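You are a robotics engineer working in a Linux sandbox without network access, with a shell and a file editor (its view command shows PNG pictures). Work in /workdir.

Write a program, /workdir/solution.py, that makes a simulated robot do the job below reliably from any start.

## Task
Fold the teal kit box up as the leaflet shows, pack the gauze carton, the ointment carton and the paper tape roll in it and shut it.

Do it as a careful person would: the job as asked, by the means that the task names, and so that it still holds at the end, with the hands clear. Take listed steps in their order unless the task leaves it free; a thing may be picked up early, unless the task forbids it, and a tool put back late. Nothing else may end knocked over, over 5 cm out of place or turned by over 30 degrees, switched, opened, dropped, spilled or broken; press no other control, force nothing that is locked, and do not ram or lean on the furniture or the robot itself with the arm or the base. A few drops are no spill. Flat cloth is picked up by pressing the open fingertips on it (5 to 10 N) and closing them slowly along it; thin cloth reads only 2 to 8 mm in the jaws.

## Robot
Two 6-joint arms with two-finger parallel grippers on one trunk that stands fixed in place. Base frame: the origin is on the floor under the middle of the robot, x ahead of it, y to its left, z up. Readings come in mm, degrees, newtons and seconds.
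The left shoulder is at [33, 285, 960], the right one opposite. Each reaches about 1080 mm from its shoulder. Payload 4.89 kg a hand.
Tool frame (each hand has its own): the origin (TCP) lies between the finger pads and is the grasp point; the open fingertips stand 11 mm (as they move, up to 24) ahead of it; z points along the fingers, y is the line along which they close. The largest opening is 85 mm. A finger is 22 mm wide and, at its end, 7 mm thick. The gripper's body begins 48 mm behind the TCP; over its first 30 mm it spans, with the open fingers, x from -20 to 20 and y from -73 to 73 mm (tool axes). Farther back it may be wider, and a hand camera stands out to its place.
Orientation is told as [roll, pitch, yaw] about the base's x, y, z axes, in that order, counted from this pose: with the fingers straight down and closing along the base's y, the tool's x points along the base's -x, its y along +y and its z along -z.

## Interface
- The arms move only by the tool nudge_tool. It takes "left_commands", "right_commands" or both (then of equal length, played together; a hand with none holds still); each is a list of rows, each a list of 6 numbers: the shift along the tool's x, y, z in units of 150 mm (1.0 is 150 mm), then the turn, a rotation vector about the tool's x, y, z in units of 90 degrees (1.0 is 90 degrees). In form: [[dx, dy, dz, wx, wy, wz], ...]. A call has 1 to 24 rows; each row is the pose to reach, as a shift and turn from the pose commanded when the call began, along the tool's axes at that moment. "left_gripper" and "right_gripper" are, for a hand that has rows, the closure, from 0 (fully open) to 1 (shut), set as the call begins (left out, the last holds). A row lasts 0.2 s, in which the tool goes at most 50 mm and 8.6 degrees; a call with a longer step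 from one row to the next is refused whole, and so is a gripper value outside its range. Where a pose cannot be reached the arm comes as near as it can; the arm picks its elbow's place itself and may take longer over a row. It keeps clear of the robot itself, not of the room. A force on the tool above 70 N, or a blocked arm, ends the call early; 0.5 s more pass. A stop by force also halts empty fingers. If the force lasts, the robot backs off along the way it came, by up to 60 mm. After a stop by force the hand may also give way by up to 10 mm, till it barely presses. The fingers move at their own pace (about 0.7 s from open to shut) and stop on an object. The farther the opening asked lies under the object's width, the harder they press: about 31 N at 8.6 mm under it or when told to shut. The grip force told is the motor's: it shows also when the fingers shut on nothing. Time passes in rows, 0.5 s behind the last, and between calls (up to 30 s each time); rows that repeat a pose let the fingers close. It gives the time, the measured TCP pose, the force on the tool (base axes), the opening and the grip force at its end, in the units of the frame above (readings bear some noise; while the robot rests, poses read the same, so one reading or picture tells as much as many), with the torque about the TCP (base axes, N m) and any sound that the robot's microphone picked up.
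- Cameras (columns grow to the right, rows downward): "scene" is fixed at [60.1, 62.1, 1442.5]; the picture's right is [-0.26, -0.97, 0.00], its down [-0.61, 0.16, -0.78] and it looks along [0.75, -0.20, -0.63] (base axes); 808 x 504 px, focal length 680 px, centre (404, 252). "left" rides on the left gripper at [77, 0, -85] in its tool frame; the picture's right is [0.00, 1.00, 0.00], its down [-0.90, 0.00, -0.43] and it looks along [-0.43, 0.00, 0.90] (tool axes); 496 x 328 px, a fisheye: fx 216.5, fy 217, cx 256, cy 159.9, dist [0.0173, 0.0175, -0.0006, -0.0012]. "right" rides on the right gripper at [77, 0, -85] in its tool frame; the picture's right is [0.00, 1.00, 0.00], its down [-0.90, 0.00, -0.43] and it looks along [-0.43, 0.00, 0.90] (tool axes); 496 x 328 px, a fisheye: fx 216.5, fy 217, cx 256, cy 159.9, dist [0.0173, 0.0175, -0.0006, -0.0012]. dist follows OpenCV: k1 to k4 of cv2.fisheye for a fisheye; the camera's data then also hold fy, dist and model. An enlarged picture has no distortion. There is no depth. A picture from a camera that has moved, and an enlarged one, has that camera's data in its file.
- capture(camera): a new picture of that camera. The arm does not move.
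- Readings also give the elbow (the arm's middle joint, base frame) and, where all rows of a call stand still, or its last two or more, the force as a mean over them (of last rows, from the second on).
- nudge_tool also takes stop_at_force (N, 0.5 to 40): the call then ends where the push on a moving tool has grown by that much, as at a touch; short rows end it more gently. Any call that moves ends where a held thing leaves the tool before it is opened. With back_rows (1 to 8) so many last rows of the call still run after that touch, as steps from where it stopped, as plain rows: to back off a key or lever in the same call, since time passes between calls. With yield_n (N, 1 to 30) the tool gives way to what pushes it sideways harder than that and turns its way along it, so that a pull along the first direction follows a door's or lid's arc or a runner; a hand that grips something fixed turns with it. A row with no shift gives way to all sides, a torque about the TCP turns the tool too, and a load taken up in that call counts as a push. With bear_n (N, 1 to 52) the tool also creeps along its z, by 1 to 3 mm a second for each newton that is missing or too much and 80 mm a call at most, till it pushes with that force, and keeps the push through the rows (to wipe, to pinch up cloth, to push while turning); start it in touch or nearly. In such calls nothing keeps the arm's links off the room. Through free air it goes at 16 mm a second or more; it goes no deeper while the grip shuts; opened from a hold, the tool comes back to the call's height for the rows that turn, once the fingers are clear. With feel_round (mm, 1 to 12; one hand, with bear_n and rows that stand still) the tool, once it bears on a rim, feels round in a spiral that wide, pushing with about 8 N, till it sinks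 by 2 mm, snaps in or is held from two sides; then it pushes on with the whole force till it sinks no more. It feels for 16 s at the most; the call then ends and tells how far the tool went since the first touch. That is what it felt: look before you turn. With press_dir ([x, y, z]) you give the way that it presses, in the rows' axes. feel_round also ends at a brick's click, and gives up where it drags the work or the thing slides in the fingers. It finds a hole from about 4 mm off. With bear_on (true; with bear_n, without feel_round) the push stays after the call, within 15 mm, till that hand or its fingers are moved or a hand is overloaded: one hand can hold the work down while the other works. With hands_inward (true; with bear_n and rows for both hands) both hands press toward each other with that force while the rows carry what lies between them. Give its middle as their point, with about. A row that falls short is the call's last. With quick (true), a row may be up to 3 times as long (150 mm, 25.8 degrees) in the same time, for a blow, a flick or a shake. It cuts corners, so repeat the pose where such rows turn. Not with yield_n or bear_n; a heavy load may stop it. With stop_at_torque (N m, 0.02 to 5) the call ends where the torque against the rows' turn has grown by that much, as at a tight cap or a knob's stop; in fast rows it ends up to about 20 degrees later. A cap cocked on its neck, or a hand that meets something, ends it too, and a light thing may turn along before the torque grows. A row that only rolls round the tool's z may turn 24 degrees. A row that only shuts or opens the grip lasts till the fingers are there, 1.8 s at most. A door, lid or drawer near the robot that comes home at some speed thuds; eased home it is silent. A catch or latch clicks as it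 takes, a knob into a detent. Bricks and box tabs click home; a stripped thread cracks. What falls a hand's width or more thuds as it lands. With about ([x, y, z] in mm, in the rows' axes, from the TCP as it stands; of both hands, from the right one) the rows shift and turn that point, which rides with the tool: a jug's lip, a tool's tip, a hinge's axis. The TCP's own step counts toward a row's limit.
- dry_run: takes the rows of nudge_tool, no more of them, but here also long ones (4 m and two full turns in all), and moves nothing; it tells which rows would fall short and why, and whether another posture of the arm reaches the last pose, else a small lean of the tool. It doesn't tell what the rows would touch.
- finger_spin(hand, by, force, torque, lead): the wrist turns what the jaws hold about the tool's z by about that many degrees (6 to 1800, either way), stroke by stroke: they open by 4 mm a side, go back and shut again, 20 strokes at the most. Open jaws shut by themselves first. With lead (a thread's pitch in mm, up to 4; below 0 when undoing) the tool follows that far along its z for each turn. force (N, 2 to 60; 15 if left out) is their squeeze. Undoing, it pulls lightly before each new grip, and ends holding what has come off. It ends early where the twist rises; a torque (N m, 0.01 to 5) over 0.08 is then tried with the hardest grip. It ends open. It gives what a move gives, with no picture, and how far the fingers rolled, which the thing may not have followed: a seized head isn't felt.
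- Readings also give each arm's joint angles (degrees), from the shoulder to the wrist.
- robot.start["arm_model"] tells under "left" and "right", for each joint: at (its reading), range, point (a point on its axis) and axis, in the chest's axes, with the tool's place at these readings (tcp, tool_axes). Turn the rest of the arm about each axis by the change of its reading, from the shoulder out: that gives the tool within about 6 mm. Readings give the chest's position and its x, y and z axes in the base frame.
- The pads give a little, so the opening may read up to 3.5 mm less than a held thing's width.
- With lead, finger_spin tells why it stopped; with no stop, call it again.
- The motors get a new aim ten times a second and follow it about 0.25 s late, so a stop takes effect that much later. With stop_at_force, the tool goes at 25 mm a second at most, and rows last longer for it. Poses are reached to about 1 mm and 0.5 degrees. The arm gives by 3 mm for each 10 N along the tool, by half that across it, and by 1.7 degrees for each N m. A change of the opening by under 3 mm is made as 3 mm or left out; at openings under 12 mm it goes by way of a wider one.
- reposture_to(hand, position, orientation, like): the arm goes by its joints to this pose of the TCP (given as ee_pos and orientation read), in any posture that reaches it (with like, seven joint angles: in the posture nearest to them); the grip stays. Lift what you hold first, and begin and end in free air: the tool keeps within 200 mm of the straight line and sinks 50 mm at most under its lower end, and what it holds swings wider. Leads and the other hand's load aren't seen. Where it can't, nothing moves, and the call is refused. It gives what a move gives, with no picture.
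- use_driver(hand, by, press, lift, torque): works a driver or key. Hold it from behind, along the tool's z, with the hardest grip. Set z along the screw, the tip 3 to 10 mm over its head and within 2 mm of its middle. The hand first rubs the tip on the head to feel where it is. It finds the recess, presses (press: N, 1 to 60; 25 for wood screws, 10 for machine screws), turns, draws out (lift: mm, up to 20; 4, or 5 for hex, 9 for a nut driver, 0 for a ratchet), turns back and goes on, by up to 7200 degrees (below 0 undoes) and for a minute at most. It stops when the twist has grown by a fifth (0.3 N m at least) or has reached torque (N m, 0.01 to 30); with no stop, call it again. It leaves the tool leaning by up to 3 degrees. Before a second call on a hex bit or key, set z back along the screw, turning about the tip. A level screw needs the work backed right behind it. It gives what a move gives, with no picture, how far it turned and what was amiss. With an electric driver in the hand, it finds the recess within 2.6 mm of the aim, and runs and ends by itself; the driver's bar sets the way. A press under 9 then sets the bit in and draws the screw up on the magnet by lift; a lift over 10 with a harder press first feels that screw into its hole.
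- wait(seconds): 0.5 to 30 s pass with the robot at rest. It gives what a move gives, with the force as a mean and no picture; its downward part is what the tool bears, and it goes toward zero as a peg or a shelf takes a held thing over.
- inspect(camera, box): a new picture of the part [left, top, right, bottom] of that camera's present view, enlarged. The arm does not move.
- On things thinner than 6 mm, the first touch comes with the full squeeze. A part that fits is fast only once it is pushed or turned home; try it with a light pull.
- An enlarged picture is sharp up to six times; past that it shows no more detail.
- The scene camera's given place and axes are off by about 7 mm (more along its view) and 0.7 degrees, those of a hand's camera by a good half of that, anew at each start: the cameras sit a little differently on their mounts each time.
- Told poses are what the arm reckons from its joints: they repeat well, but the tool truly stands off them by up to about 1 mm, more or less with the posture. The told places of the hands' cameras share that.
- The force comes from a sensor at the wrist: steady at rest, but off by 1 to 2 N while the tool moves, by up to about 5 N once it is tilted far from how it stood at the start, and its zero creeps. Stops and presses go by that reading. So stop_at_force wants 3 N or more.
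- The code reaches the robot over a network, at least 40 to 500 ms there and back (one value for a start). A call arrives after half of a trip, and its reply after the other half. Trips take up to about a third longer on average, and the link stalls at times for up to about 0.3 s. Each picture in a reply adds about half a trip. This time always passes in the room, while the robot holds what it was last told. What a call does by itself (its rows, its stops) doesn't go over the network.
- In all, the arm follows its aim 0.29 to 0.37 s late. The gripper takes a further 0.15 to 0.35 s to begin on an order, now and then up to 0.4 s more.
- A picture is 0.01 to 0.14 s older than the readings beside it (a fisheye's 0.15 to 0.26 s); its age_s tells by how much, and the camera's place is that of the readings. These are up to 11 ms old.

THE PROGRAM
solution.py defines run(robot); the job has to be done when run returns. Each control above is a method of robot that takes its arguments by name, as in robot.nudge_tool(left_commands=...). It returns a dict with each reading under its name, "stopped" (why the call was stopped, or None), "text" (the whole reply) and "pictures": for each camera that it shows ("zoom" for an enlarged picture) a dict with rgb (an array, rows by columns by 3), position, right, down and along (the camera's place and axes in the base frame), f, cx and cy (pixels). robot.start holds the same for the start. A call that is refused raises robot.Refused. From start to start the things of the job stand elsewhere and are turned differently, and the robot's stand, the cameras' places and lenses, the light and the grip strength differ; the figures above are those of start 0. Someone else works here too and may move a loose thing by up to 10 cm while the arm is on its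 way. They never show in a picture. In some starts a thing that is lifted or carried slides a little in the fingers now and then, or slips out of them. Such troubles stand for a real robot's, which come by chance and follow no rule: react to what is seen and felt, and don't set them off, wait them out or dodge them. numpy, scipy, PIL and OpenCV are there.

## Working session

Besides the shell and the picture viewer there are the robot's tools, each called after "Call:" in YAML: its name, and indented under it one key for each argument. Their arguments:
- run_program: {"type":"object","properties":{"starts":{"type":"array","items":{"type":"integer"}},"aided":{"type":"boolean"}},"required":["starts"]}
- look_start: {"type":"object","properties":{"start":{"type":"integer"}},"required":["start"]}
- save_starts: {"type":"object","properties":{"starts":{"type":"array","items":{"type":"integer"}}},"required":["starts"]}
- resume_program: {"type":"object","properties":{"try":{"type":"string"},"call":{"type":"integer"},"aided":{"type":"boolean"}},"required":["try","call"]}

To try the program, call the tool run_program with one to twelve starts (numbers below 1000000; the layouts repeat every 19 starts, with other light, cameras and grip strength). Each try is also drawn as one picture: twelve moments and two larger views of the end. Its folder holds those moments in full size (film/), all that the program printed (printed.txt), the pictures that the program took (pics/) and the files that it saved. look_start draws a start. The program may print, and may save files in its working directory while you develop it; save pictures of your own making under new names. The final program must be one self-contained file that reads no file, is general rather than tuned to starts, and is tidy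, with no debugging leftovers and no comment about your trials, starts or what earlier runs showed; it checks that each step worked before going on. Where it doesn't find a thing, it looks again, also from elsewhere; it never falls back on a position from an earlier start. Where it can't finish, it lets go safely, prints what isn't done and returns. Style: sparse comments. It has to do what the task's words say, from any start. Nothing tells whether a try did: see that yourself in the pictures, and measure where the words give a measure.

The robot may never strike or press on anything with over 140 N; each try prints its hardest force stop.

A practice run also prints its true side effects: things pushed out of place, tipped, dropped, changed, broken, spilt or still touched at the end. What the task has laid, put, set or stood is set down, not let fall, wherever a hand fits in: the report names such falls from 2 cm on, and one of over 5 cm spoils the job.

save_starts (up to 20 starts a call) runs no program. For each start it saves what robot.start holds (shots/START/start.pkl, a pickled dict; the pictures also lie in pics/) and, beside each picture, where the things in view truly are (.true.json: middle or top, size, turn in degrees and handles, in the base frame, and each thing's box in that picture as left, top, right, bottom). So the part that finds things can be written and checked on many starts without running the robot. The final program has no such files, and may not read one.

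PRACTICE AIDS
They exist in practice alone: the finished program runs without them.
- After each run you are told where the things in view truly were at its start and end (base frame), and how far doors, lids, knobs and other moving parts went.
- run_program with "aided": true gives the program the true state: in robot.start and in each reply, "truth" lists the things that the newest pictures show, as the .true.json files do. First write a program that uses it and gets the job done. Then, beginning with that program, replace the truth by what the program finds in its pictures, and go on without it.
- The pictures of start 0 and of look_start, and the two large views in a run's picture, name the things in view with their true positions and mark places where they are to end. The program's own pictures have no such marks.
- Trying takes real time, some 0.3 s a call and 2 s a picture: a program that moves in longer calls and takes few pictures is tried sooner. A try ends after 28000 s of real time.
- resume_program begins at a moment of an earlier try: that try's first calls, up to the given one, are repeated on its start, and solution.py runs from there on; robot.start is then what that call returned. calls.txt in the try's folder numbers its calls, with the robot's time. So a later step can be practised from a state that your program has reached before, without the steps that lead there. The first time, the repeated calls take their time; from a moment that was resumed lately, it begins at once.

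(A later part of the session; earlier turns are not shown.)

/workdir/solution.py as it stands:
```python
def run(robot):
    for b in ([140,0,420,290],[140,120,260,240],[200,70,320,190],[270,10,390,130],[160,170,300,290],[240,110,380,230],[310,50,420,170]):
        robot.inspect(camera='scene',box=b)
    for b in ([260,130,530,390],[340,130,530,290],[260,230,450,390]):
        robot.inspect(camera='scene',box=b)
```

View /tmp/a.png

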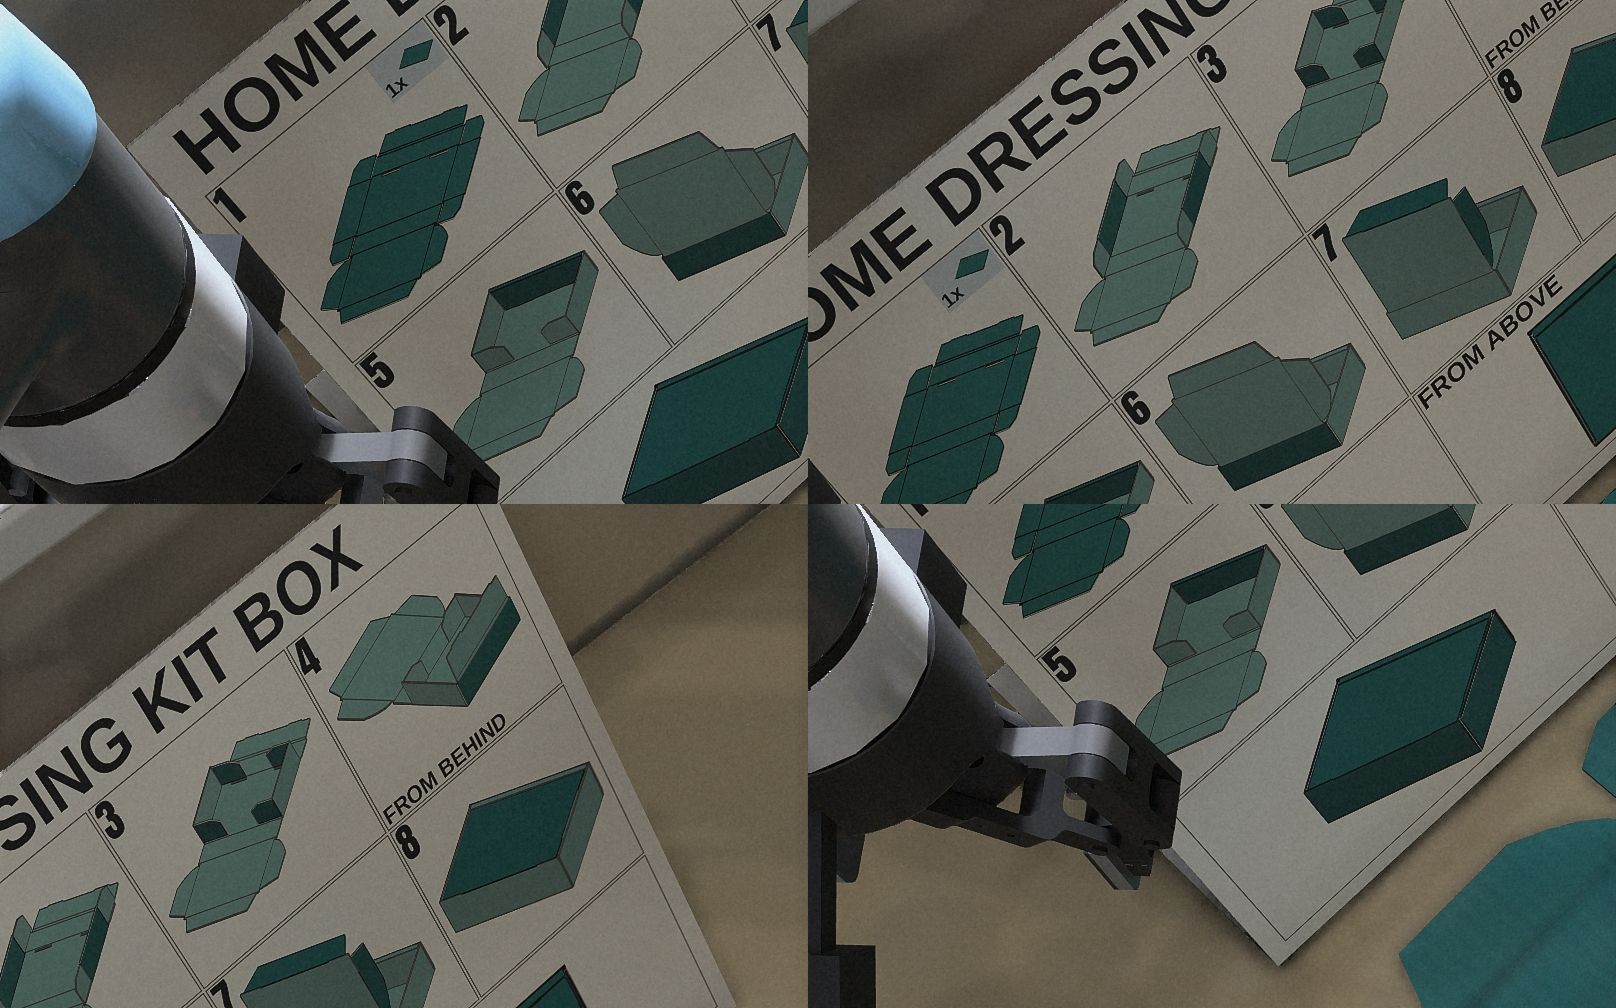

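View /tmp/b.png

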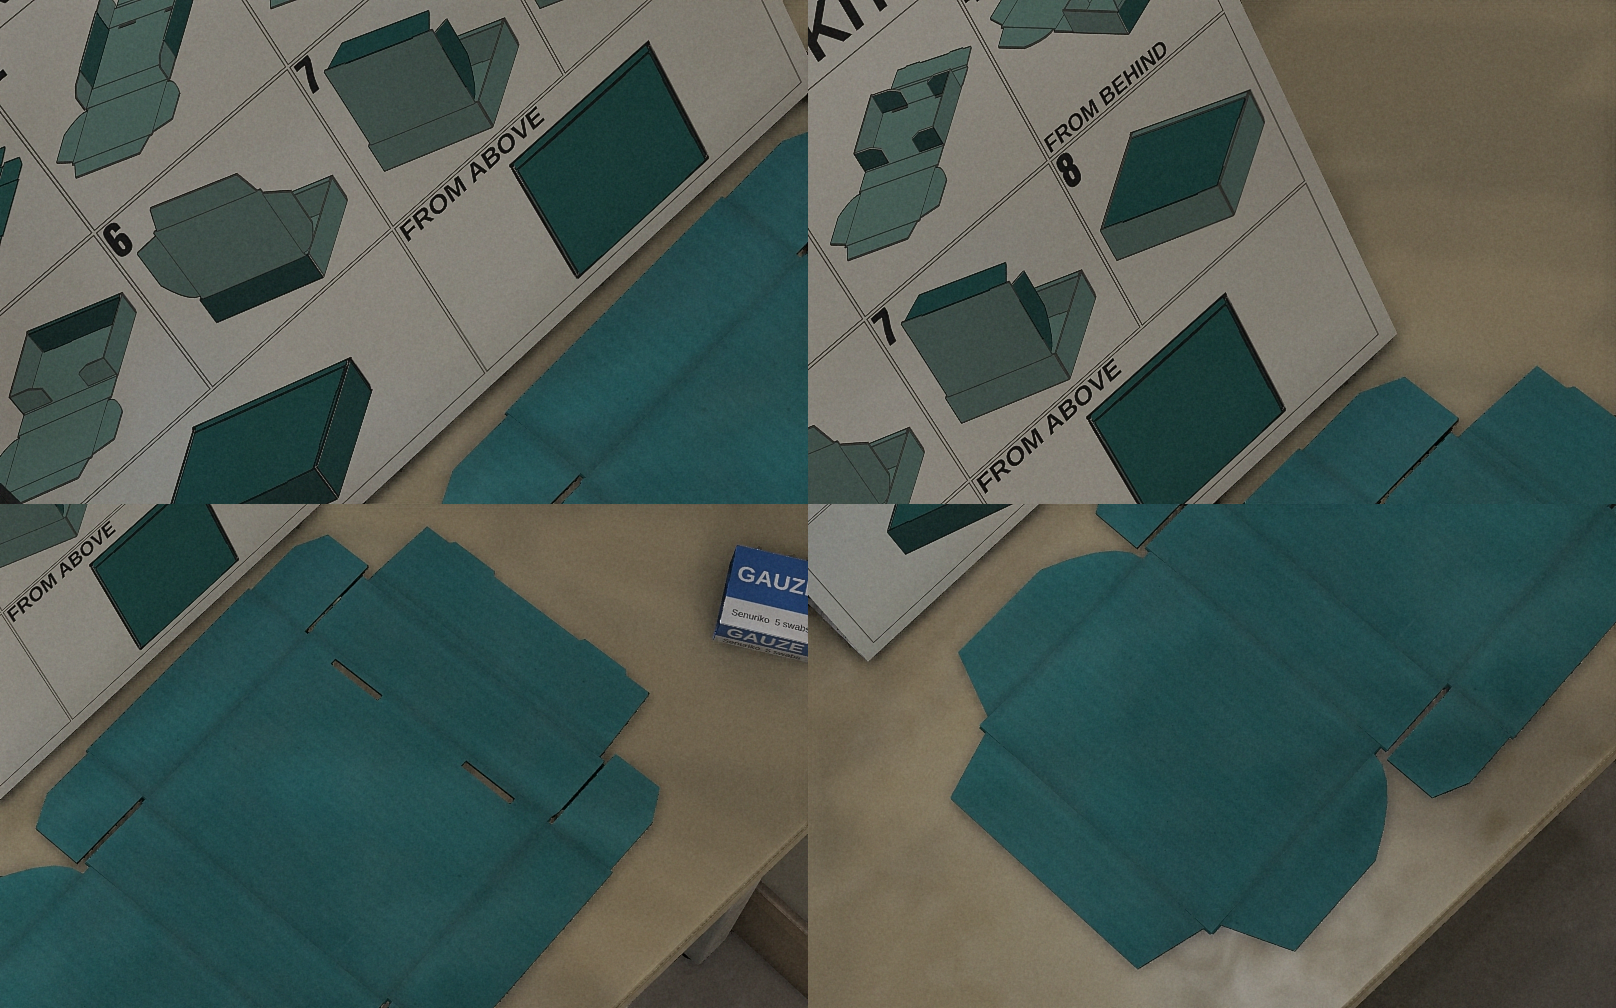

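```bash
cd /workdir; cat > geo.py <<'E'
import json,numpy as np,collections
D=collections.defaultdict(lambda: collections.defaultdict(list))
for i in range(19):
    T={}
    for c in ['left','right','scene']:
        for t in json.load(open(f'shots/{i}/pics/000_{c}.true.json'))['things']: T[t['name']]=t
    b=T['teal kit box'];a=np.radians(b['yaw']);R=np.array([[np.cos(a),-np.sin(a),0],[np.sin(a),np.cos(a),0],[0,0,1]]);o=np.array(b['centre'])
    for n,t in T.items():
        if n.startswith('teal'):
            for k in ['centre','pivot','top']:
                if k in t: D[n][k].append(R.T@(np.array(t[k])-o))
            if 'axis' in t: D[n]['axis'].append(R.T@np.array(t['axis']))
            if 'handles' in t: D[n]['h'].append(R.T@(np.array(t['handles'][0])-o))
    if 'leaflet' in T:
        l=T['leaflet']; a=np.radians(l['yaw']);Rl=np.array([[np.cos(a),-np.sin(a),0],[np.sin(a),np.cos(a),0],[0,0,1]]);ol=np.array(l['centre'])
        print(i,l['centre'],l['size'],l['yaw'],l['tilt'],l['foot_top_z'],'box in leaflet',(Rl.T@(o-ol)).round()[:2],(b['yaw']-l['yaw']+180)%360-180,[(Rl.T@(np.array(T[n]['centre'])-ol)).round()[:2] for n in ['gauze carton','ointment carton','paper tape roll'] if n in T])
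for n in D:
    print(n,{k:np.mean(v,0).round(1).tolist() for k,v in D[n].items()})
E
python3 geo.py
```

```text
1 [952.0, 31.0, 873.0] [420.0, 193.0, 265.0] -45.0 0 [740.0, 1005.0] box in leaflet [ -37. -282.] 97.0 [array([ 318., -376.]), array([ 394., -258.]), array([-406., -351.])]
2 [640.0, 646.0, 873.0] [420.0, 193.0, 265.0] 1.0 0 [740.0, 1005.0] box in leaflet [ -27. -330.] -84.0 [array([ 348., -348.]), array([ 278., -102.]), array([-254., -302.])]
3 [862.0, -47.0, 873.0] [420.0, 193.0, 265.0] -42.0 0 [740.0, 1005.0] box in leaflet [  71. -245.] 92.0 [array([ 342., -341.]), array([ 361., -150.]), array([-387.,  -94.])]
5 [931.0, -31.0, 873.0] [420.0, 193.0, 265.0] -46.0 0 [740.0, 1005.0] box in leaflet [-130. -254.] -99.0 [array([ 220., -324.]), array([ 296., -174.]), array([-430., -299.])]
6 [749.0, 594.0, 873.0] [420.0, 193.0, 265.0] 1.0 0 [740.0, 1005.0] box in leaflet [ -96. -284.] -111.0 [array([ 284., -384.]), array([ 255., -245.]), array([-325., -364.])]
7 [919.0, -18.0, 873.0] [420.0, 193.0, 265.0] -48.0 0 [740.0, 1005.0] box in leaflet [ -74. -257.] -86.0 [array([ 364., -118.]), array([ 273., -178.]), array([-311., -307.])]
8 [951.0, 29.0, 873.0] [420.0, 193.0, 265.0] -45.0 0 [740.0, 1005.0] box in leaflet [  19. -285.] -80.0 [array([ 292., -405.]), array([ 396., -287.]), array([-355., -194.])]
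9 [869.0, -36.0, 873.0] [420.0, 193.0, 265.0] -45.0 0 [740.0, 1005.0] box in leaflet [ -33. -309.] -85.0 [array([ 315., -102.]), array([ 438., -303.]), array([-235., -185.])]
12 [690.0, 539.0, 873.0] [420.0, 193.0, 265.0] 0.0 0 [740.0, 1005.0] box in leaflet [ -49. -286.] -114.0 [array([ 378., -158.]), array([ 317., -299.]), array([-297., -120.])]
14 [735.0, 595.0, 873.0] [420.0, 193.0, 265.0] 1.0 0 [740.0, 1005.0] box in leaflet [-124. -274.] -108.0 [array([ 217., -400.]), array([ 335., -399.]), array([-372., -270.])]
17 [929.0, 43.0, 873.0] [420.0, 193.0, 265.0] -48.0 0 [740.0, 1005.0] box in leaflet [  38. -313.] -75.0 [array([ 447., -145.]), array([ 435., -357.]), array([-358.,  -93.])]
18 [665.0, 534.0, 873.0] [420.0, 193.0, 265.0] -3.0 0 [740.0, 1005.0] box in leaflet [  60. -274.] 121.0 [array([ 295., -346.]), array([ 333., -230.]), array([-326., -315.])]
teal kit box {'centre': [0.0, 0.0, 0.0]}
teal kit box inside {'top': [-0.0, 1.8, 2.0]}
teal kit box inner wall {'centre': [-0.2, -152.5, 0.0], 'pivot': [-0.0, -128.8, 0.0], 'axis': [-1.0, 0.0, 0.0], 'h': [-0.1, -168.2, 0.0]}
teal kit box left front ear {'centre': [-115.7, -99.6, 0.0], 'pivot': [-116.2, -70.3, 0.0], 'axis': [-1.0, 0.0, 0.0], 'h': [-105.9, -122.4, 0.0]}
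teal kit box wall top {'centre': [-0.1, -125.6, 0.0], 'pivot': [0.1, -122.0, 0.0], 'axis': [-1.0, 0.0, 0.0]}
teal kit box front wall {'centre': [0.0, -98.2, 0.0], 'pivot': [0.1, -74.1, 0.0], 'axis': [-1.0, 0.0, 0.0]}
teal kit box right back ear {'centre': [115.7, 97.7, 0.0], 'pivot': [116.5, 70.6, 0.0], 'axis': [1.0, -0.0, 0.0], 'h': [111.5, 118.2, 0.0]}
teal kit box right lid wing {'centre': [105.5, 194.3, 0.0], 'pivot': [87.2, 191.5, 0.0], 'axis': [-0.0, -1.0, 0.0], 'h': [119.2, 205.3, 0.0]}
teal kit box left side {'centre': [-115.6, 0.3, 0.0], 'pivot': [-91.3, 0.3, 0.0], 'axis': [0.0, 1.0, 0.0]}
teal kit box right side {'centre': [115.7, -0.2, 0.0], 'pivot': [91.4, -0.0, 0.0], 'axis': [-0.0, -1.0, 0.0]}
teal kit box right front ear {'centre': [115.4, -100.0, 0.0], 'pivot': [116.2, -70.7, 0.0], 'axis': [-1.0, 0.0, 0.0], 'h': [111.2, -122.7, 0.0]}
teal kit box back wall {'centre': [0.1, 98.3, 0.0], 'pivot': [0.0, 74.2, 0.0], 'axis': [1.0, -0.0, 0.0]}
teal kit box lid {'centre': [-0.2, 191.3, 0.0], 'pivot': [-0.1, 122.1, 0.0], 'axis': [1.0, -0.0, 0.0]}
teal kit box lid flap {'centre': [-0.1, 279.9, 0.0], 'pivot': [0.2, 260.0, 0.0], 'axis': [1.0, -0.0, 0.0], 'h': [-0.2, 292.2, 0.0]}
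teal kit box left lid wing {'centre': [-105.1, 194.0, 0.0], 'pivot': [-87.1, 191.1, 0.0], 'axis': [0.0, 1.0, 0.0], 'h': [-119.1, 205.2, 0.0]}
teal kit box left back ear {'centre': [-115.2, 98.1, 0.0], 'pivot': [-116.1, 71.0, 0.0], 'axis': [1.0, -0.0, 0.0], 'h': [-105.2, 118.4, 0.0]}
```

View /workdir/runs/002_start3/film.png

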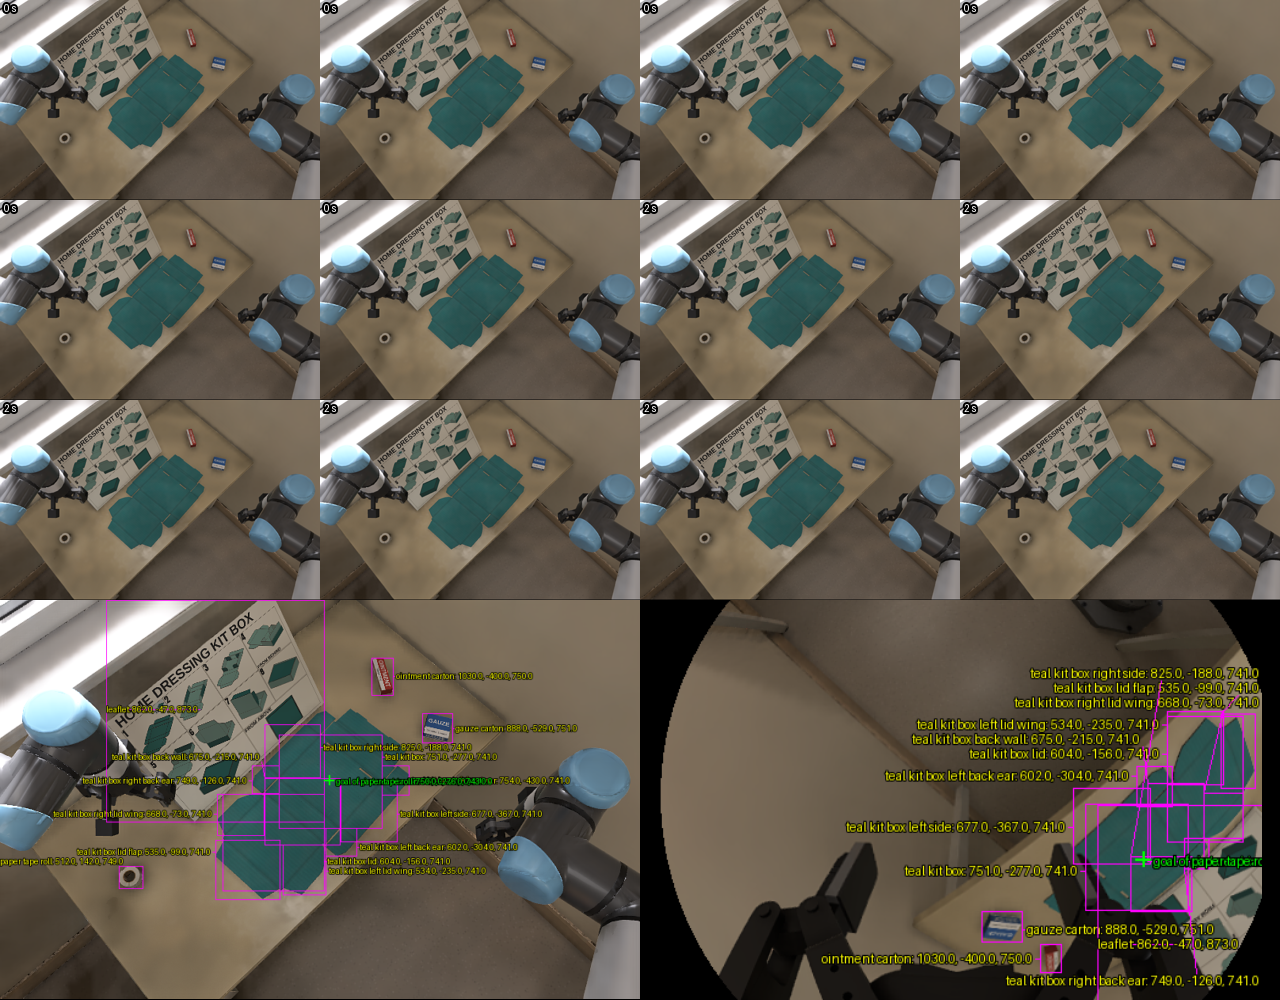

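```bash
cd /workdir; cat > dev.py <<'E'
import json,numpy as np,cv2
def load(p):
    d=json.load(open(p+'.json')); d['rgb']=cv2.imread(p+'.png')[:,:,::-1].copy(); return d
def proj(c,P):
    P=np.asarray(P,float)-np.array(c['position'])
    x=P@np.array(c['right']);y=P@np.array(c['down']);z=P@np.array(c['along'])
    if c.get('model')=='fisheye':
        r=np.hypot(x,y)+1e-9;t=np.arctan2(r,z);k=c['dist']
        td=t*(1+k[0]*t**2+k[1]*t**4+k[2]*t**6+k[3]*t**8)
        return np.stack([c['cx']+c['f']*td*x/r,c['cy']+c['fy']*td*y/r],-1)
    return np.stack([c['cx']+c['f']*x/z,c['cy']+c.get('fy',c['f'])*y/z],-1)
def rect(c,o,yaw,xr,yr,s,z):
    xs=np.arange(xr[0],xr[1],1/s);ys=np.arange(yr[1],yr[0],-1/s)
    X,Y=np.meshgrid(xs,ys);a=np.radians(yaw)
    P=np.stack([o[0]+X*np.cos(a)-Y*np.sin(a),o[1]+X*np.sin(a)+Y*np.cos(a),0*X+z],-1)
    uv=(proj(c,P)-0.5).astype(np.float32)
    return cv2.remap(c['rgb'],uv[...,0],uv[...,1],cv2.INTER_LINEAR)
E
python3 -c "
from dev import *
acc=0;n=0
for i in (8,9,10):
    c=load(f'runs/002_start3/pics/{i:03d}_zoom')
    r=rect(c,(751,-277),50,(-170,170),(-210,330),3,743).astype(float)
    m=(r.min(2,keepdims=True)>5)*(1 if i==8 else 100); acc=acc+r*m;n=n+m
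im=np.clip(acc/np.maximum(n,1)*1.8,0,255).astype(np.uint8)[:,:,::-1].copy()
cv2.imwrite('/tmp/rect_raw.png',im)
for x in range(-160,170,20):
    cv2.line(im,((x+170)*3,0),((x+170)*3,15),(0,0,255));cv2.putText(im,str(x),((x+170)*3-10,28),0,0.4,(0,0,255))
for y in range(-200,330,20):
    cv2.line(im,(0,(330-y)*3),(15,(330-y)*3),(0,0,255));cv2.putText(im,str(y),(18,(330-y)*3),0,0.4,(0,0,255))
cv2.imwrite('/tmp/a.png',im)
"
```

```text
(no output)
```

View /tmp/a.png

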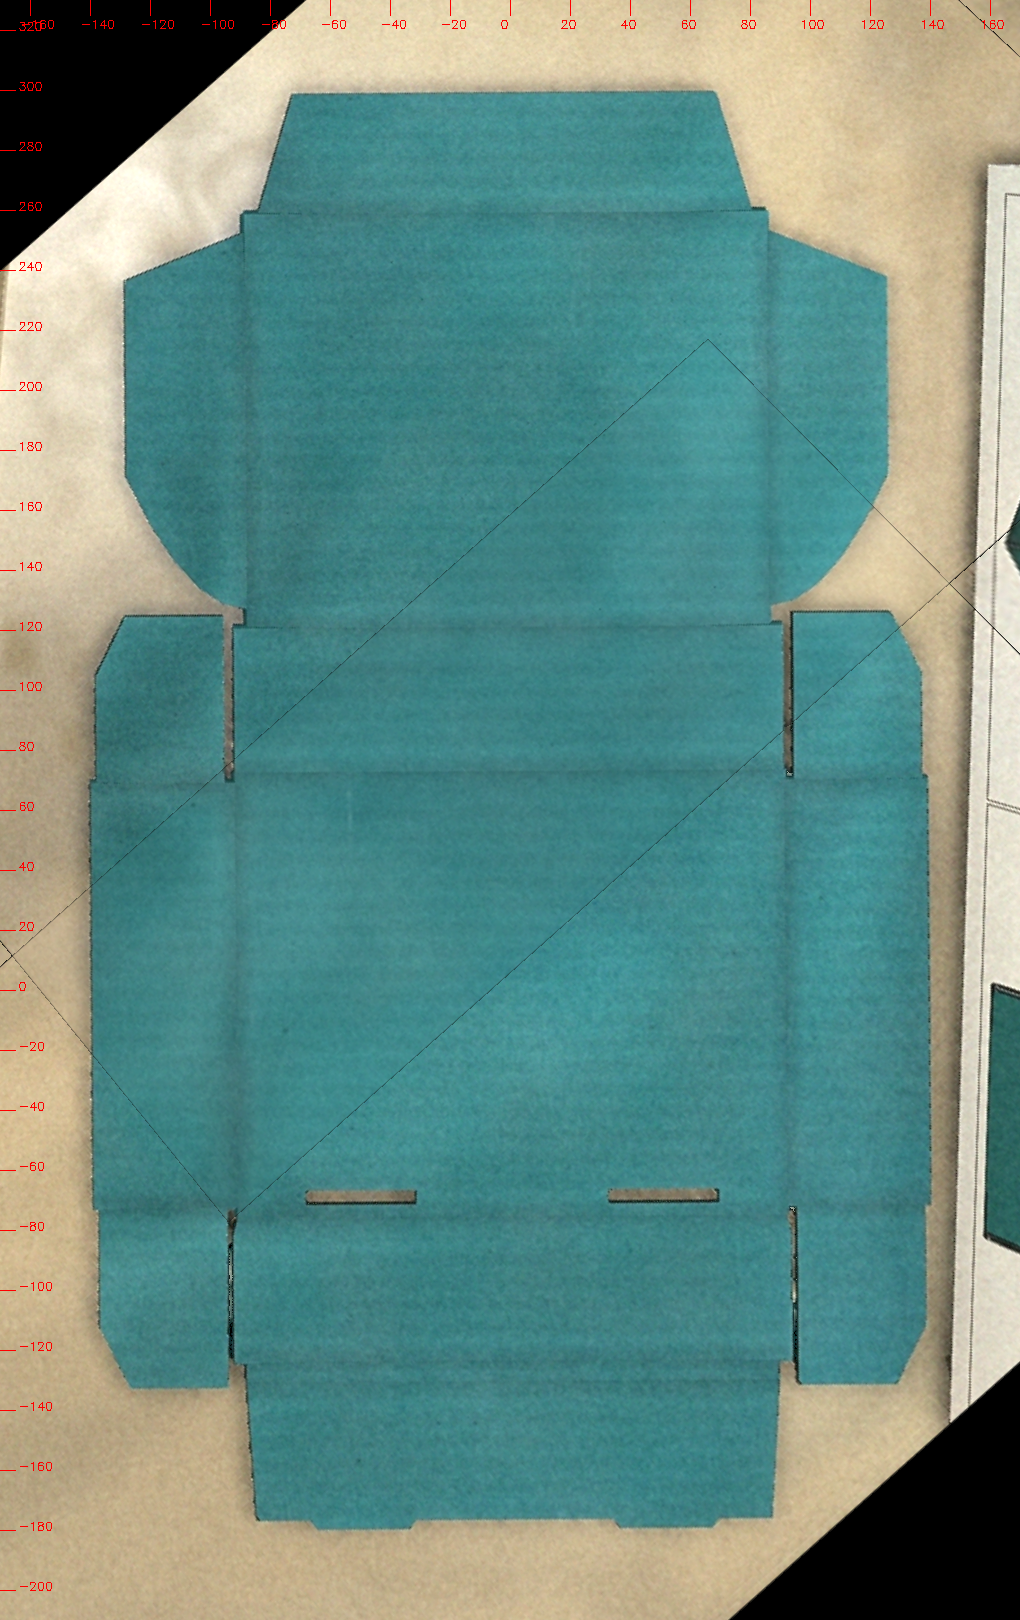

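```bash
cd /workdir; mkdir -p exp; cat > lib0.py <<'E'
import numpy as np, cv2
from scipy.spatial.transform import Rotation as Rot
R0=np.diag([-1.,1,-1])
def rv(v): return Rot.from_rotvec(np.radians(v)).as_matrix()
def rz(a): return rv([0,0,a])
def ang(A,B): return np.degrees(Rot.from_matrix(A.T@B).magnitude())
class Bot:
    def __init__(s,robot):
        s.r=robot; s.last=robot.start; s.T={}; s.cmd={}; s.n=0
        s.take(robot.start)
        for h in ('left','right'): s.cmd[h]=s.pose(h)
    def take(s,d):
        if 'left_ee_pos' in d: s.last=d
        t=d.get('truth')
        if t:
            if isinstance(t,dict): t=t.get('things',t)
            for x in t: s.T[x['name']]=x
        return d
    def pose(s,h):
        return np.array(s.last[h+'_ee_pos'],float),Rot.from_euler('xyz',s.last[h+'_orientation'],degrees=True).as_matrix()@R0
    def force(s,h): return np.array(s.last[h+'_force'],float)
    def go(s,left=None,right=None,lg=None,rg=None,step=40,turn=8,hold=0,**kw):
        W={h:(w if isinstance(w,list) else [w]) for h,w in (('left',left),('right',right)) if w is not None}
        for h,g in (('left',lg),('right',rg)):
            if g is not None and h not in W: W[h]=[s.cmd[h]]
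        n=max(len(w) for w in W.values())
        P={h:[] for h in W}; cur={h:s.cmd[h] for h in W}
        for i in range(n):
            tg={h:W[h][min(i,len(W[h])-1)] for h in W}
            k=max(1,max(int(np.ceil(max(np.linalg.norm(tg[h][0]-cur[h][0])/step,ang(cur[h][1],tg[h][1])/turn)-1e-6)) for h in W))
            for h in W:
                w=Rot.from_matrix(cur[h][1].T@tg[h][1]).as_rotvec()
                for j in range(1,k+1):
                    P[h].append((cur[h][0]+(tg[h][0]-cur[h][0])*j/k,cur[h][1]@Rot.from_rotvec(w*j/k).as_matrix()))
            cur=tg
        for h in W: P[h]+=[P[h][-1]]*hold
        N=len(next(iter(P.values())))
        for a in range(0,N,24):
            args=dict(kw)
            for h in W:
                p,R=s.cmd[h]
                args[h+'_commands']=[list(R.T@(q-p)/150)+list(np.degrees(Rot.from_matrix(R.T@Q).as_rotvec())/90) for q,Q in P[h][a:a+24]]
                g=lg if h=='left' else rg
                if g is not None and a==0: args[h+'_gripper']=float(g)
            d=s.take(s.r.nudge_tool(**args)); s.n+=1
            for h in W: s.cmd[h]=P[h][a:a+24][-1]
            if d['stopped']:
                print('  stopped:',d['stopped'])
                for h in W: s.cmd[h]=s.pose(h)
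                break
        for h in W:
            e=np.linalg.norm(s.pose(h)[0]-s.cmd[h][0]); ea=ang(s.pose(h)[1],s.cmd[h][1])
            if e>6 or ea>3: print('  off',h,round(e,1),round(ea,1),[l for l in d['text'].split('\n') if not l.startswith(('left_','right_','chest','time'))])
        return d
    def cap(s,cam='scene'): return s.take(s.r.capture(camera=cam))
    def zoom(s,P,w=200,cam='scene'):
        c=s.r.start['pictures'].get('scene') or s.sc
        Q=np.array(P)-np.array(c['position']); z=Q@np.array(c['along'])
        u=c['cx']+c['f']*(Q@np.array(c['right']))/z; v=c['cy']+c['f']*(Q@np.array(c['down']))/z
        r=w*c['f']/z
        return s.take(s.r.inspect(camera='scene',box=[int(max(0,u-r)),int(max(0,v-r*.62)),int(min(808,u+r)),int(min(504,v+r*.62))]))
    def angles(s):
        return ' '.join(f"{''.join(w[0] for w in n.split()[3:]) if n!='teal kit box lid' else 'lid'}={t['now']:.0f}" for n,t in sorted(s.T.items()) if 'now' in t and abs(t['now'])>0.5)+f" box {s.T['teal kit box']['centre']} {s.T['teal kit box']['yaw']} t{s.T['teal kit box']['tilt']}"
E
cat > exp/e1.py <<'E'
def run(robot):
    b=Bot(robot)
    print(type(robot.start['truth']), [m for m in dir(robot) if not m.startswith('_')])
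    t=b.T['teal kit box']; o=np.array([*t['centre'][:2],740.]); B=rz(t['yaw'])
    def W(x,y,z,R): return (o+B@np.array([x,y,z])-24*R[:,2],R)
    def F(h): return (B.T@b.force(h)).round(1)
    def L(h): p,R=b.pose(h); return (B.T@(p+24*R[:,2]-o)).round(1)
    # right: fingers close along box y, pushes with its narrow side
    RR=B@rz(180)@R0
    RL=B@rv([0,-25,0])@rv([20,0,0])@rz(180)@R0
    d=b.go(left=W(-40,-30,150,RL),right=W(160,0,150,RR),lg=1,rg=1)
    print(d['text'],d.keys(),d['pictures'].keys())
    b.go(left=W(-40,-30,15,RL),right=W(160,0,15,RR))
    d=b.go(right=W(160,0,-10,RR),stop_at_force=4,step=3); print(d['text']); print(L('right'),F('right'))
    d=b.go(left=W(-40,-30,-10,RL),stop_at_force=10,step=3); print(L('left'),F('left'))
    d=b.take(robot.wait(seconds=1)); print(d['text'],L('right'),F('right'),L('left'),F('left'))
    b.zoom(o,250); print(b.angles())
E
cat lib0.py exp/e1.py > solution.py
```

```text
(no output)
```

Call:
run_program:
  starts: [0]
  aided: true

```text
start 0: the program ran to its end; ended at 10 s after 6 calls; force stops 0; side effects: w kit is still touched; picture: runs/003_start0/film.png
truly, at the start (base frame, mm): teal kit box middle [728.0, -20.0, 741.0], turned -131.0 degrees; gauze carton middle [924.0, -357.0, 751.0], turned -38.0 degrees; teal kit box inside top [730.0, -21.0, 743.0], turned -131.0 degrees; ointment carton middle [1105.0, -297.0, 750.0], turned 153.0 degrees; paper tape roll middle [734.0, 243.0, 749.0], turned -72.0 degrees; teal kit box inner wall middle [613.0, 79.0, 741.0], turned to 0.0 degrees (shut 90.0, open 0.0); teal kit box left front ear middle [728.0, 132.0, 741.0], turned to -0.0 degrees (shut 90.0, open 0.0); teal kit box wall top middle [633.0, 62.0, 741.0], turned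 to -0.0 degrees (shut 90.0, open 0.0); teal kit box front wall middle [654.0, 44.0, 741.0], turned to -0.0 degrees (shut 90.0, open 0.0); teal kit box right back ear middle [727.0, -172.0, 741.0], turned to 0.0 degrees (shut 90.0, open 0.0); teal kit box right lid wing middle [807.0, -227.0, 741.0], turned to 0.0 degrees (shut 90.0, open 0.0); teal kit box left side middle [804.0, 67.0, 741.0], turned to 0.0 degrees (shut 90.0, open 0.0); teal kit box right side middle [653.0, -108.0, 741.0], turned to 0.0 degrees (shut 90.0, open 0.0); teal kit box right front ear middle [577.0, -43.0, 741.0], turned to -0.0 degrees (shut 90.0, open 0.0); teal kit box back wall middle [803.0, -84.0, 741.0], turned to -0.0 degrees (shut 90.0, open 0.0); teal kit box lid middle [873.0, -145.0, 741.0], turned to 0.0 degrees (shut 90.0, open 0.0)
truly, at the end (base frame, mm): teal kit box middle [729.0, -20.0, 741.0], turned -131.0 degrees; gauze carton middle [924.0, -357.0, 751.0], turned -38.0 degrees; teal kit box inside top [730.0, -21.0, 743.0], turned -131.0 degrees; ointment carton middle [1105.0, -297.0, 750.0], turned 153.0 degrees; paper tape roll middle [734.0, 243.0, 749.0], turned -72.0 degrees; teal kit box right side middle [653.0, -108.0, 741.0], turned to -0.0 degrees (shut 90.0, open 0.0); teal kit box left side middle [804.0, 67.0, 742.0], turned to 0.0 degrees (shut 90.0, open 0.0); teal kit box front wall middle [654.0, 44.0, 742.0], turned to 0.0 degrees (shut 90.0, open 0.0); teal kit box left front ear middle [728.0, 132.0, 742.0], turned to 0.0 degrees (shut 90.0, open 0.0); teal kit box wall top middle [633.0, 62.0, 742.0], turned to -0.0 degrees (shut 90.0, open 0.0); teal kit box right front ear middle [577.0, -43.0, 742.0], turned to 0.0 degrees (shut 90.0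, open 0.0); teal kit box right back ear middle [727.0, -172.0, 742.0], turned to 0.0 degrees (shut 90.0, open 0.0); teal kit box inner wall middle [613.0, 79.0, 742.0], turned to -0.0 degrees (shut 90.0, open 0.0); teal kit box back wall middle [803.0, -84.0, 742.0], turned to 0.0 degrees (shut 90.0, open 0.0); teal kit box left back ear middle [878.0, 3.0, 742.0], turned to 0.0 degrees (shut 90.0, open 0.0); teal kit box right lid wing middle [807.0, -227.0, 742.0], turned to -0.0 degrees (shut 90.0, open 0.0)
truly, parts that move: teal kit box inner wall turns from 90 (shut) to 0 (open) degrees: 0 at the start, 0 to 0 on the way, -0 at the end; teal kit box left front ear turns from 90 (shut) to 0 (open) degrees: -0 at the start, -0 to -0 on the way, 0 at the end; teal kit box wall top turns from 90 (shut) to 0 (open) degrees: -0 at the start, -0 to -0 on the way, -0 at the end; teal kit box front wall turns from 90 (shut) to 0 (open) degrees: -0 at the start, -0 to -0 on the way, 0 at the end; teal kit box right back ear turns from 90 (shut) to 0 (open) degrees: 0 at the start, 0 to 0 on the way, 0 at the end; teal kit box right lid wing turns from 90 (shut) to 0 (open) degrees: 0 at the start, 0 to 0 on the way, -0 at the end; teal kit box left side turns from 90 (shut) to 0 (open) degrees: 0 at the start, 0 to 0 on the way, 0 at the end; teal kit box right side turns from 90 (shut) to 0 (open) degrees: 0 at the start, 0 to 0 on the way, -0 at the end
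ee_pos', 'right_orientation', 'right_force', 'right_wrist_torque', 'right_grip_width', 'right_grip_force', 'right_joint angles', 'right_elbow', "left joints allow a turn about the tool's z of", "right joints allow a turn about the tool's z of", 'chest position', 'chest axes', 'truth', 'pictures']) dict_keys([])
  stopped: stopped in row 8 (right hand): the force on the tool changed by as much as was asked; the commanded pose now lies on the row's line, as far along as the tool got
time_s: 6.2
left_ee_pos: [731.8, 42.0, 775.6]
left_orientation: [-19.9, 25.2, 49.2]
left_force: [-0.2, 0.7, -1.0]
left_wrist_torque: [-0.18, -0.04, 0.04]
left_grip_width: 0.0
left_grip_force: 25.5
left_joint angles: [9.7, 48.8, 0.0, 84.3, 138.8, 58.8, 64.9]
left_elbow: [373.9, 359.2, 1240.0]
right_ee_pos: [622.6, -140.5, 764.6]
right_orientation: [-0.2, 0.0, 49.0]
right_force: [0.4, 0.2, 0.9]
right_wrist_torque: [0.01, 0.01, 0.0]
right_grip_width: 0.0
right_grip_force: 25.3
right_joint angles: [14.2, 36.8, 0.0, 101.8, 138.7, 90.2, -34.9]
right_elbow: [304.9, -351.0, 1300.0]
right joints allow a turn about the tool's z of: [210.0, -140.0]
chest position: [-0.4, 0.0, 960.1]
chest axes: [[1.0, 0.0, 0.0], [0.0, 1.0, 0.0], [0.0, 0.0, 1.0]]
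stopped in row 8 (right hand): the force on the tool changed by as much as was asked; the commanded pose now lies on the row's line, as far along as the tool got
[160.1  -0.4   0.6] [-0.4  0.2  0.9]
  stopped: stopped in row 6 (left hand): the force on the tool changed by as much as was asked; the commanded pose now lies on the row's line, as far along as the tool got
[-39.9 -29.5   8.9] [ 0.  -1.4  0.6]
time_s: 9.6
left_ee_pos: [732.0, 42.1, 769.3]
left_orientation: [-20.0, 25.2, 49.1]
left_force: [0.2, 0.1, 1.0]
left_mean force: [0.02, 0.38, 0.89]
left_wrist_torque: [-0.22, -0.06, 0.03]
left_grip_width: 0.0
left_grip_force: 24.6
left_joint angles: [9.7, 49.5, 0.0, 84.3, 139.5, 58.8, 64.9]
left_elbow: [376.9, 358.8, 1236.1]
right_ee_pos: [622.5, -140.5, 764.6]
right_orientation: [-0.2, 0.0, 49.0]
right_force: [0.0, -0.1, 0.6]
right_mean force: [-0.03, -0.02, 0.48]
right_wrist_torque: [0.01, 0.0, 0.0]
right_grip_width: 0.0
right_grip_force: 25.4
right_joint angles: [14.2, 36.8, 0.0, 101.8, 138.7, 90.2, -34.9]
right_elbow: [304.9, -351.0, 1300.0]
chest position: [-0.4, 0.0, 960.1]
chest axes: [[1.0, 0.0, 0.0], [0.0, 1.0, 0.0], [0.0, 0.0, 1.0]] [160.2  -0.5   0.6] [0.1 0.1 0.6] [-39.9 -29.5   8.9] [-0.2  0.1  1. ]
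 box [729.0, -20.0, 741.0] -131.0 t0
```

```bash
cd /workdir; head -c 1500 runs/003_start0/printed.txt; cat runs/003_start0/calls.txt; cat > exp/e2.py <<'E'
def run(robot):
    b=Bot(robot)
    o=np.array([728,-20,740.]); B=rz(-131)
    def W(x,y,z,R): return (o+B@np.array([x,y,z])-24*R[:,2],R)
    def F(h): return (B.T@b.force(h)).round(1)
    def L(h): p,R=b.pose(h); return (B.T@(p+24*R[:,2]-o)).round(1)
    def rep(s=''): print(s,'R',L('right'),F('right'),'L',L('left'),F('left'))
    RR=B@rz(180)@R0
    RL=B@rv([0,-25,0])@rv([20,0,0])@rz(180)@R0
    b.go(left=W(-40,-30,4,RL),right=W(154,0,0.8,RR),hold=2); rep()
    for x in (152,151,150,149):
        b.go(right=W(x,0,0.8,RR),hold=2); rep(x)
    for x,z in ((149,3),(148.5,6),(147,9),(143,11)):
        b.go(right=W(x,0,z,RR),hold=2); rep(x); b.zoom(o+B@[120,0,0],120); print(b.angles())
    for x,z in ((135,14),(125,20),(115,25),(106,30)):
        b.go(right=W(x,0,z,RR),hold=2,step=4); rep(x); b.zoom(o+B@[120,0,0],120); print(b.angles())
    b.go(right=W(160,0,30,RR),hold=2,step=10); b.zoom(o+B@[120,0,0],120); print(b.angles())
    robot.wait(seconds=10); b.zoom(o+B@[120,0,0],120); print(b.angles())
E
cat lib0.py exp/e2.py > solution.py
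```

```text
<class 'list'> ['Refused', 'start']
time_s: 2.5
left_ee_pos: [731.2, 42.0, 910.5]
left_orientation: [-19.9, 24.9, 49.0]
left_force: [-0.1, 0.7, -1.3]
left_wrist_torque: [-0.22, -0.01, 0.01]
left_grip_width: 0.0
left_grip_force: 25.5
left_joint angles: [9.8, 38.0, 0.0, 80.7, 124.4, 59.0, 64.8]
left_elbow: [316.1, 369.1, 1295.0]
right_ee_pos: [622.8, -139.9, 913.6]
right_orientation: [-0.2, 0.1, 49.1]
right_force: [0.3, -0.2, 0.4]
right_wrist_torque: [0.03, 0.02, 0.01]
right_grip_width: 0.0
right_grip_force: 24.7
right_joint angles: [14.2, 24.0, 0.0, 95.5, 119.6, 90.2, -34.9]
right_elbow: [226.1, -371.1, 1348.0]
left joints allow a turn about the tool's z of: [240.0, -110.0]
right joints allow a turn about the tool's z of: [210.0, -140.0]
chest position: [-0.4, 0.0, 960.1]
chest axes: [[1.0, 0.0, 0.0], [0.0, 1.0, 0.0], [0.0, 0.0, 1.0]] dict_keys(['stopped', 'text', 'time_s', 'left_ee_pos', 'left_orientation', 'left_force', 'left_wrist_torque', 'left_grip_width', 'left_grip_force', 'left_joint angles', 'left_elbow', 'right_ee_pos', 'right_orientation', 'right_force', 'right_wrist_torque', 'right_grip_width', 'right_grip_force', 'right_joint angles', 'right_elbow', "left joints allow a turn about the tool's z of", "right joints allow a turn about the tool's z of", 'chest position', 'chest axes', 'truth', 'pictures']) dict_keys([])
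  stopped: stopped in row 8 (right hand): the force on the tool changed by as much as was asked; the commanded pose now lies on the row's line, as far 1 2.5 s nudge_tool
2 4.0 s nudge_tool
3 6.2 s nudge_tool
4 8.0 s nudge_tool
5 9.6 s wait
6 9.8 s inspect
```

Call:
resume_program:
  try: "003_start0"
  call: 6
  aided: true

```text
start 0: the program crashed; ended at 18 s after 6 calls; force stops 0; side effects: w kit is still touched; picture: runs/004_start0/film.png
truly, at the start (base frame, mm): teal kit box middle [728.0, -20.0, 741.0], turned -131.0 degrees; gauze carton middle [924.0, -357.0, 751.0], turned -38.0 degrees; teal kit box inside top [730.0, -21.0, 743.0], turned -131.0 degrees; ointment carton middle [1105.0, -297.0, 750.0], turned 153.0 degrees; paper tape roll middle [734.0, 243.0, 749.0], turned -72.0 degrees; teal kit box inner wall middle [613.0, 79.0, 741.0], turned to 0.0 degrees (shut 90.0, open 0.0); teal kit box left front ear middle [728.0, 132.0, 741.0], turned to -0.0 degrees (shut 90.0, open 0.0); teal kit box wall top middle [633.0, 62.0, 741.0], turned to -0.0 degrees (shut 90.0, open 0.0); teal kit box front wall middle [654.0, 44.0, 741.0], turned to -0.0 degrees (shut 90.0, open 0.0); teal kit box right back ear middle [727.0, -172.0, 741.0], turned to 0.0 degrees (shut 90.0, open 0.0); teal kit box right lid wing middle [807.0, -227.0, 741.0], turned to 0.0 degrees (shut 90.0, open 0.0); teal kit box left side middle [804.0, 67.0, 741.0], turned to 0.0 degrees (shut 90.0, open 0.0); teal kit box right side middle [653.0, -108.0, 741.0], turned to 0.0 degrees (shut 90.0, open 0.0); teal kit box right front ear middle [577.0, -43.0, 741.0], turned to -0.0 degrees (shut 90.0, open 0.0); teal kit box back wall middle [803.0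, -84.0, 741.0], turned to -0.0 degrees (shut 90.0, open 0.0); teal kit box lid middle [873.0, -145.0, 741.0], turned to 0.0 degrees (shut 90.0, open 0.0)
truly, at the end (base frame, mm): teal kit box middle [729.0, -20.0, 741.0], turned -131.0 degrees; gauze carton middle [924.0, -357.0, 751.0], turned -38.0 degrees; teal kit box inside top [730.0, -21.0, 743.0], turned -131.0 degrees; ointment carton middle [1105.0, -297.0, 750.0], turned 153.0 degrees; paper tape roll middle [734.0, 243.0, 749.0], turned -72.0 degrees; teal kit box right side middle [653.0, -108.0, 742.0], turned to 0.4 degrees (shut 90.0, open 0.0); teal kit box left side middle [804.0, 68.0, 741.0], turned to 0.0 degrees (shut 90.0, open 0.0); teal kit box front wall middle [654.0, 44.0, 741.0], turned to 0.0 degrees (shut 90.0, open 0.0); teal kit box left front ear middle [728.0, 133.0, 742.0], turned to 0.0 degrees (shut 90.0, open 0.0); teal kit box wall top middle [633.0, 62.0, 742.0], turned to -0.0 degrees (shut 90.0, open 0.0); teal kit box right front ear middle [578.0, -42.0, 742.0], turned to 0.0 degrees (shut 90.0, open 0.0); teal kit box right back ear middle [727.0, -171.0, 742.0], turned to 0.0 degrees (shut 90.0, open 0.0); teal kit box inner wall middle [613.0, 80.0, 742.0], turned to -0.0 degrees (shut 90.0, open 0.0); teal kit box back wall middle [803.0, -84.0, 741.0], turned to 0.0 degrees (shut 90.0, open 0.0); teal kit box left back ear middle [878.0, 4.0, 741.0], turned to 0.0 degrees (shut 90.0, open 0.0); teal kit box right lid wing middle [807.0, -226.0, 742.0], turned to -0.0 degrees (shut 90.0, open 0.0)
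truly, parts that move: teal kit box inner wall turns from 90 (shut) to 0 (open) degrees: 0 at the start, 0 to 0 on the way, -0 at the end; teal kit box left front ear turns from 90 (shut) to 0 (open) degrees: -0 at the start, -0 to -0 on the way, 0 at the end; teal kit box wall top turns from 90 (shut) to 0 (open) degrees: -0 at the start, -0 to -0 on the way, -0 at the end; teal kit box front wall turns from 90 (shut) to 0 (open) degrees: -0 at the start, -0 to -0 on the way, 0 at the end; teal kit box right back ear turns from 90 (shut) to 0 (open) degrees: 0 at the start, 0 to 0 on the way, 0 at the end; teal kit box right lid wing turns from 90 (shut) to 0 (open) degrees: 0 at the start, 0 to 0 on the way, -0 at the end; teal kit box left side turns from 90 (shut) to 0 (open) degrees: 0 at the start, 0 to 0 on the way, 0 at the end; teal kit box right side turns from 90 (shut) to 0 (open) degrees: 0 at the start, 0 to 0.4 on the way, 0.4 at the end
 R [1.546e+02 1.000e-01 9.000e-01] [ 0.2 -0.1  0.4] L [-39.8 -29.4   8.1] [1.8 1.6 8.1]
152 R [152.3  -0.    0.8] [0.1 0.1 0.3] L [-39.8 -29.4   8.1] [1.9 1.5 8.1]
151 R [151.7  -0.5   1.4] [ 0.1 -0.   0.3] L [-39.9 -29.5   8.1] [1.7 1.4 8.1]
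150 R [150.5  -0.2   1.3] [0.1 0.1 0.2] L [-39.9 -29.5   8.1] [1.8 1.4 8.1]
149 R [149.7   0.2   1.4] [ 1.9 -0.1  0.4] L [-40.1 -29.6   8.1] [1.2 1.3 8.1]
149 R [149.6   0.2   3.7] [-0.2 -0.3  0.1] L [-40.2 -29.6   8.1] [0.9 1.2 8.2]
Traceback (most recent call last):
  File "solution.py", line 77, in run
    b.go(right=W(x,0,z,RR),hold=2); rep(x); b.zoom(o+B@[120,0,0],120); print(b.angles())
                                            ~~~~~~^^^^^^^^^^^^^^^^^^^
  File "solution.py", line 57, in zoom
    c=s.r.start['pictures'].get('scene') or s.sc
                                            ^^^^
AttributeError: 'Bot' object has no attribute 'sc'
```

```bash
cd /workdir; python3 - <<'E'
s=open('lib0.py').read()
s=s.replace("c=s.r.start['pictures'].get('scene') or s.sc","c=s.sc=s.sc or s.r.start['pictures'].get('scene') or s.cap()['pictures']['scene']").replace("s.n=0","s.n=0; s.sc=None")
s=s.replace("class Bot:","np.set_printoptions(suppress=True,linewidth=200)\nclass Bot:")
s=s.replace("d['stopped'])\n","d['stopped'][:70])\n")
open('lib0.py','w').write(s)
E
cat lib0.py exp/e2.py > solution.py
```

```text
(no output)
```

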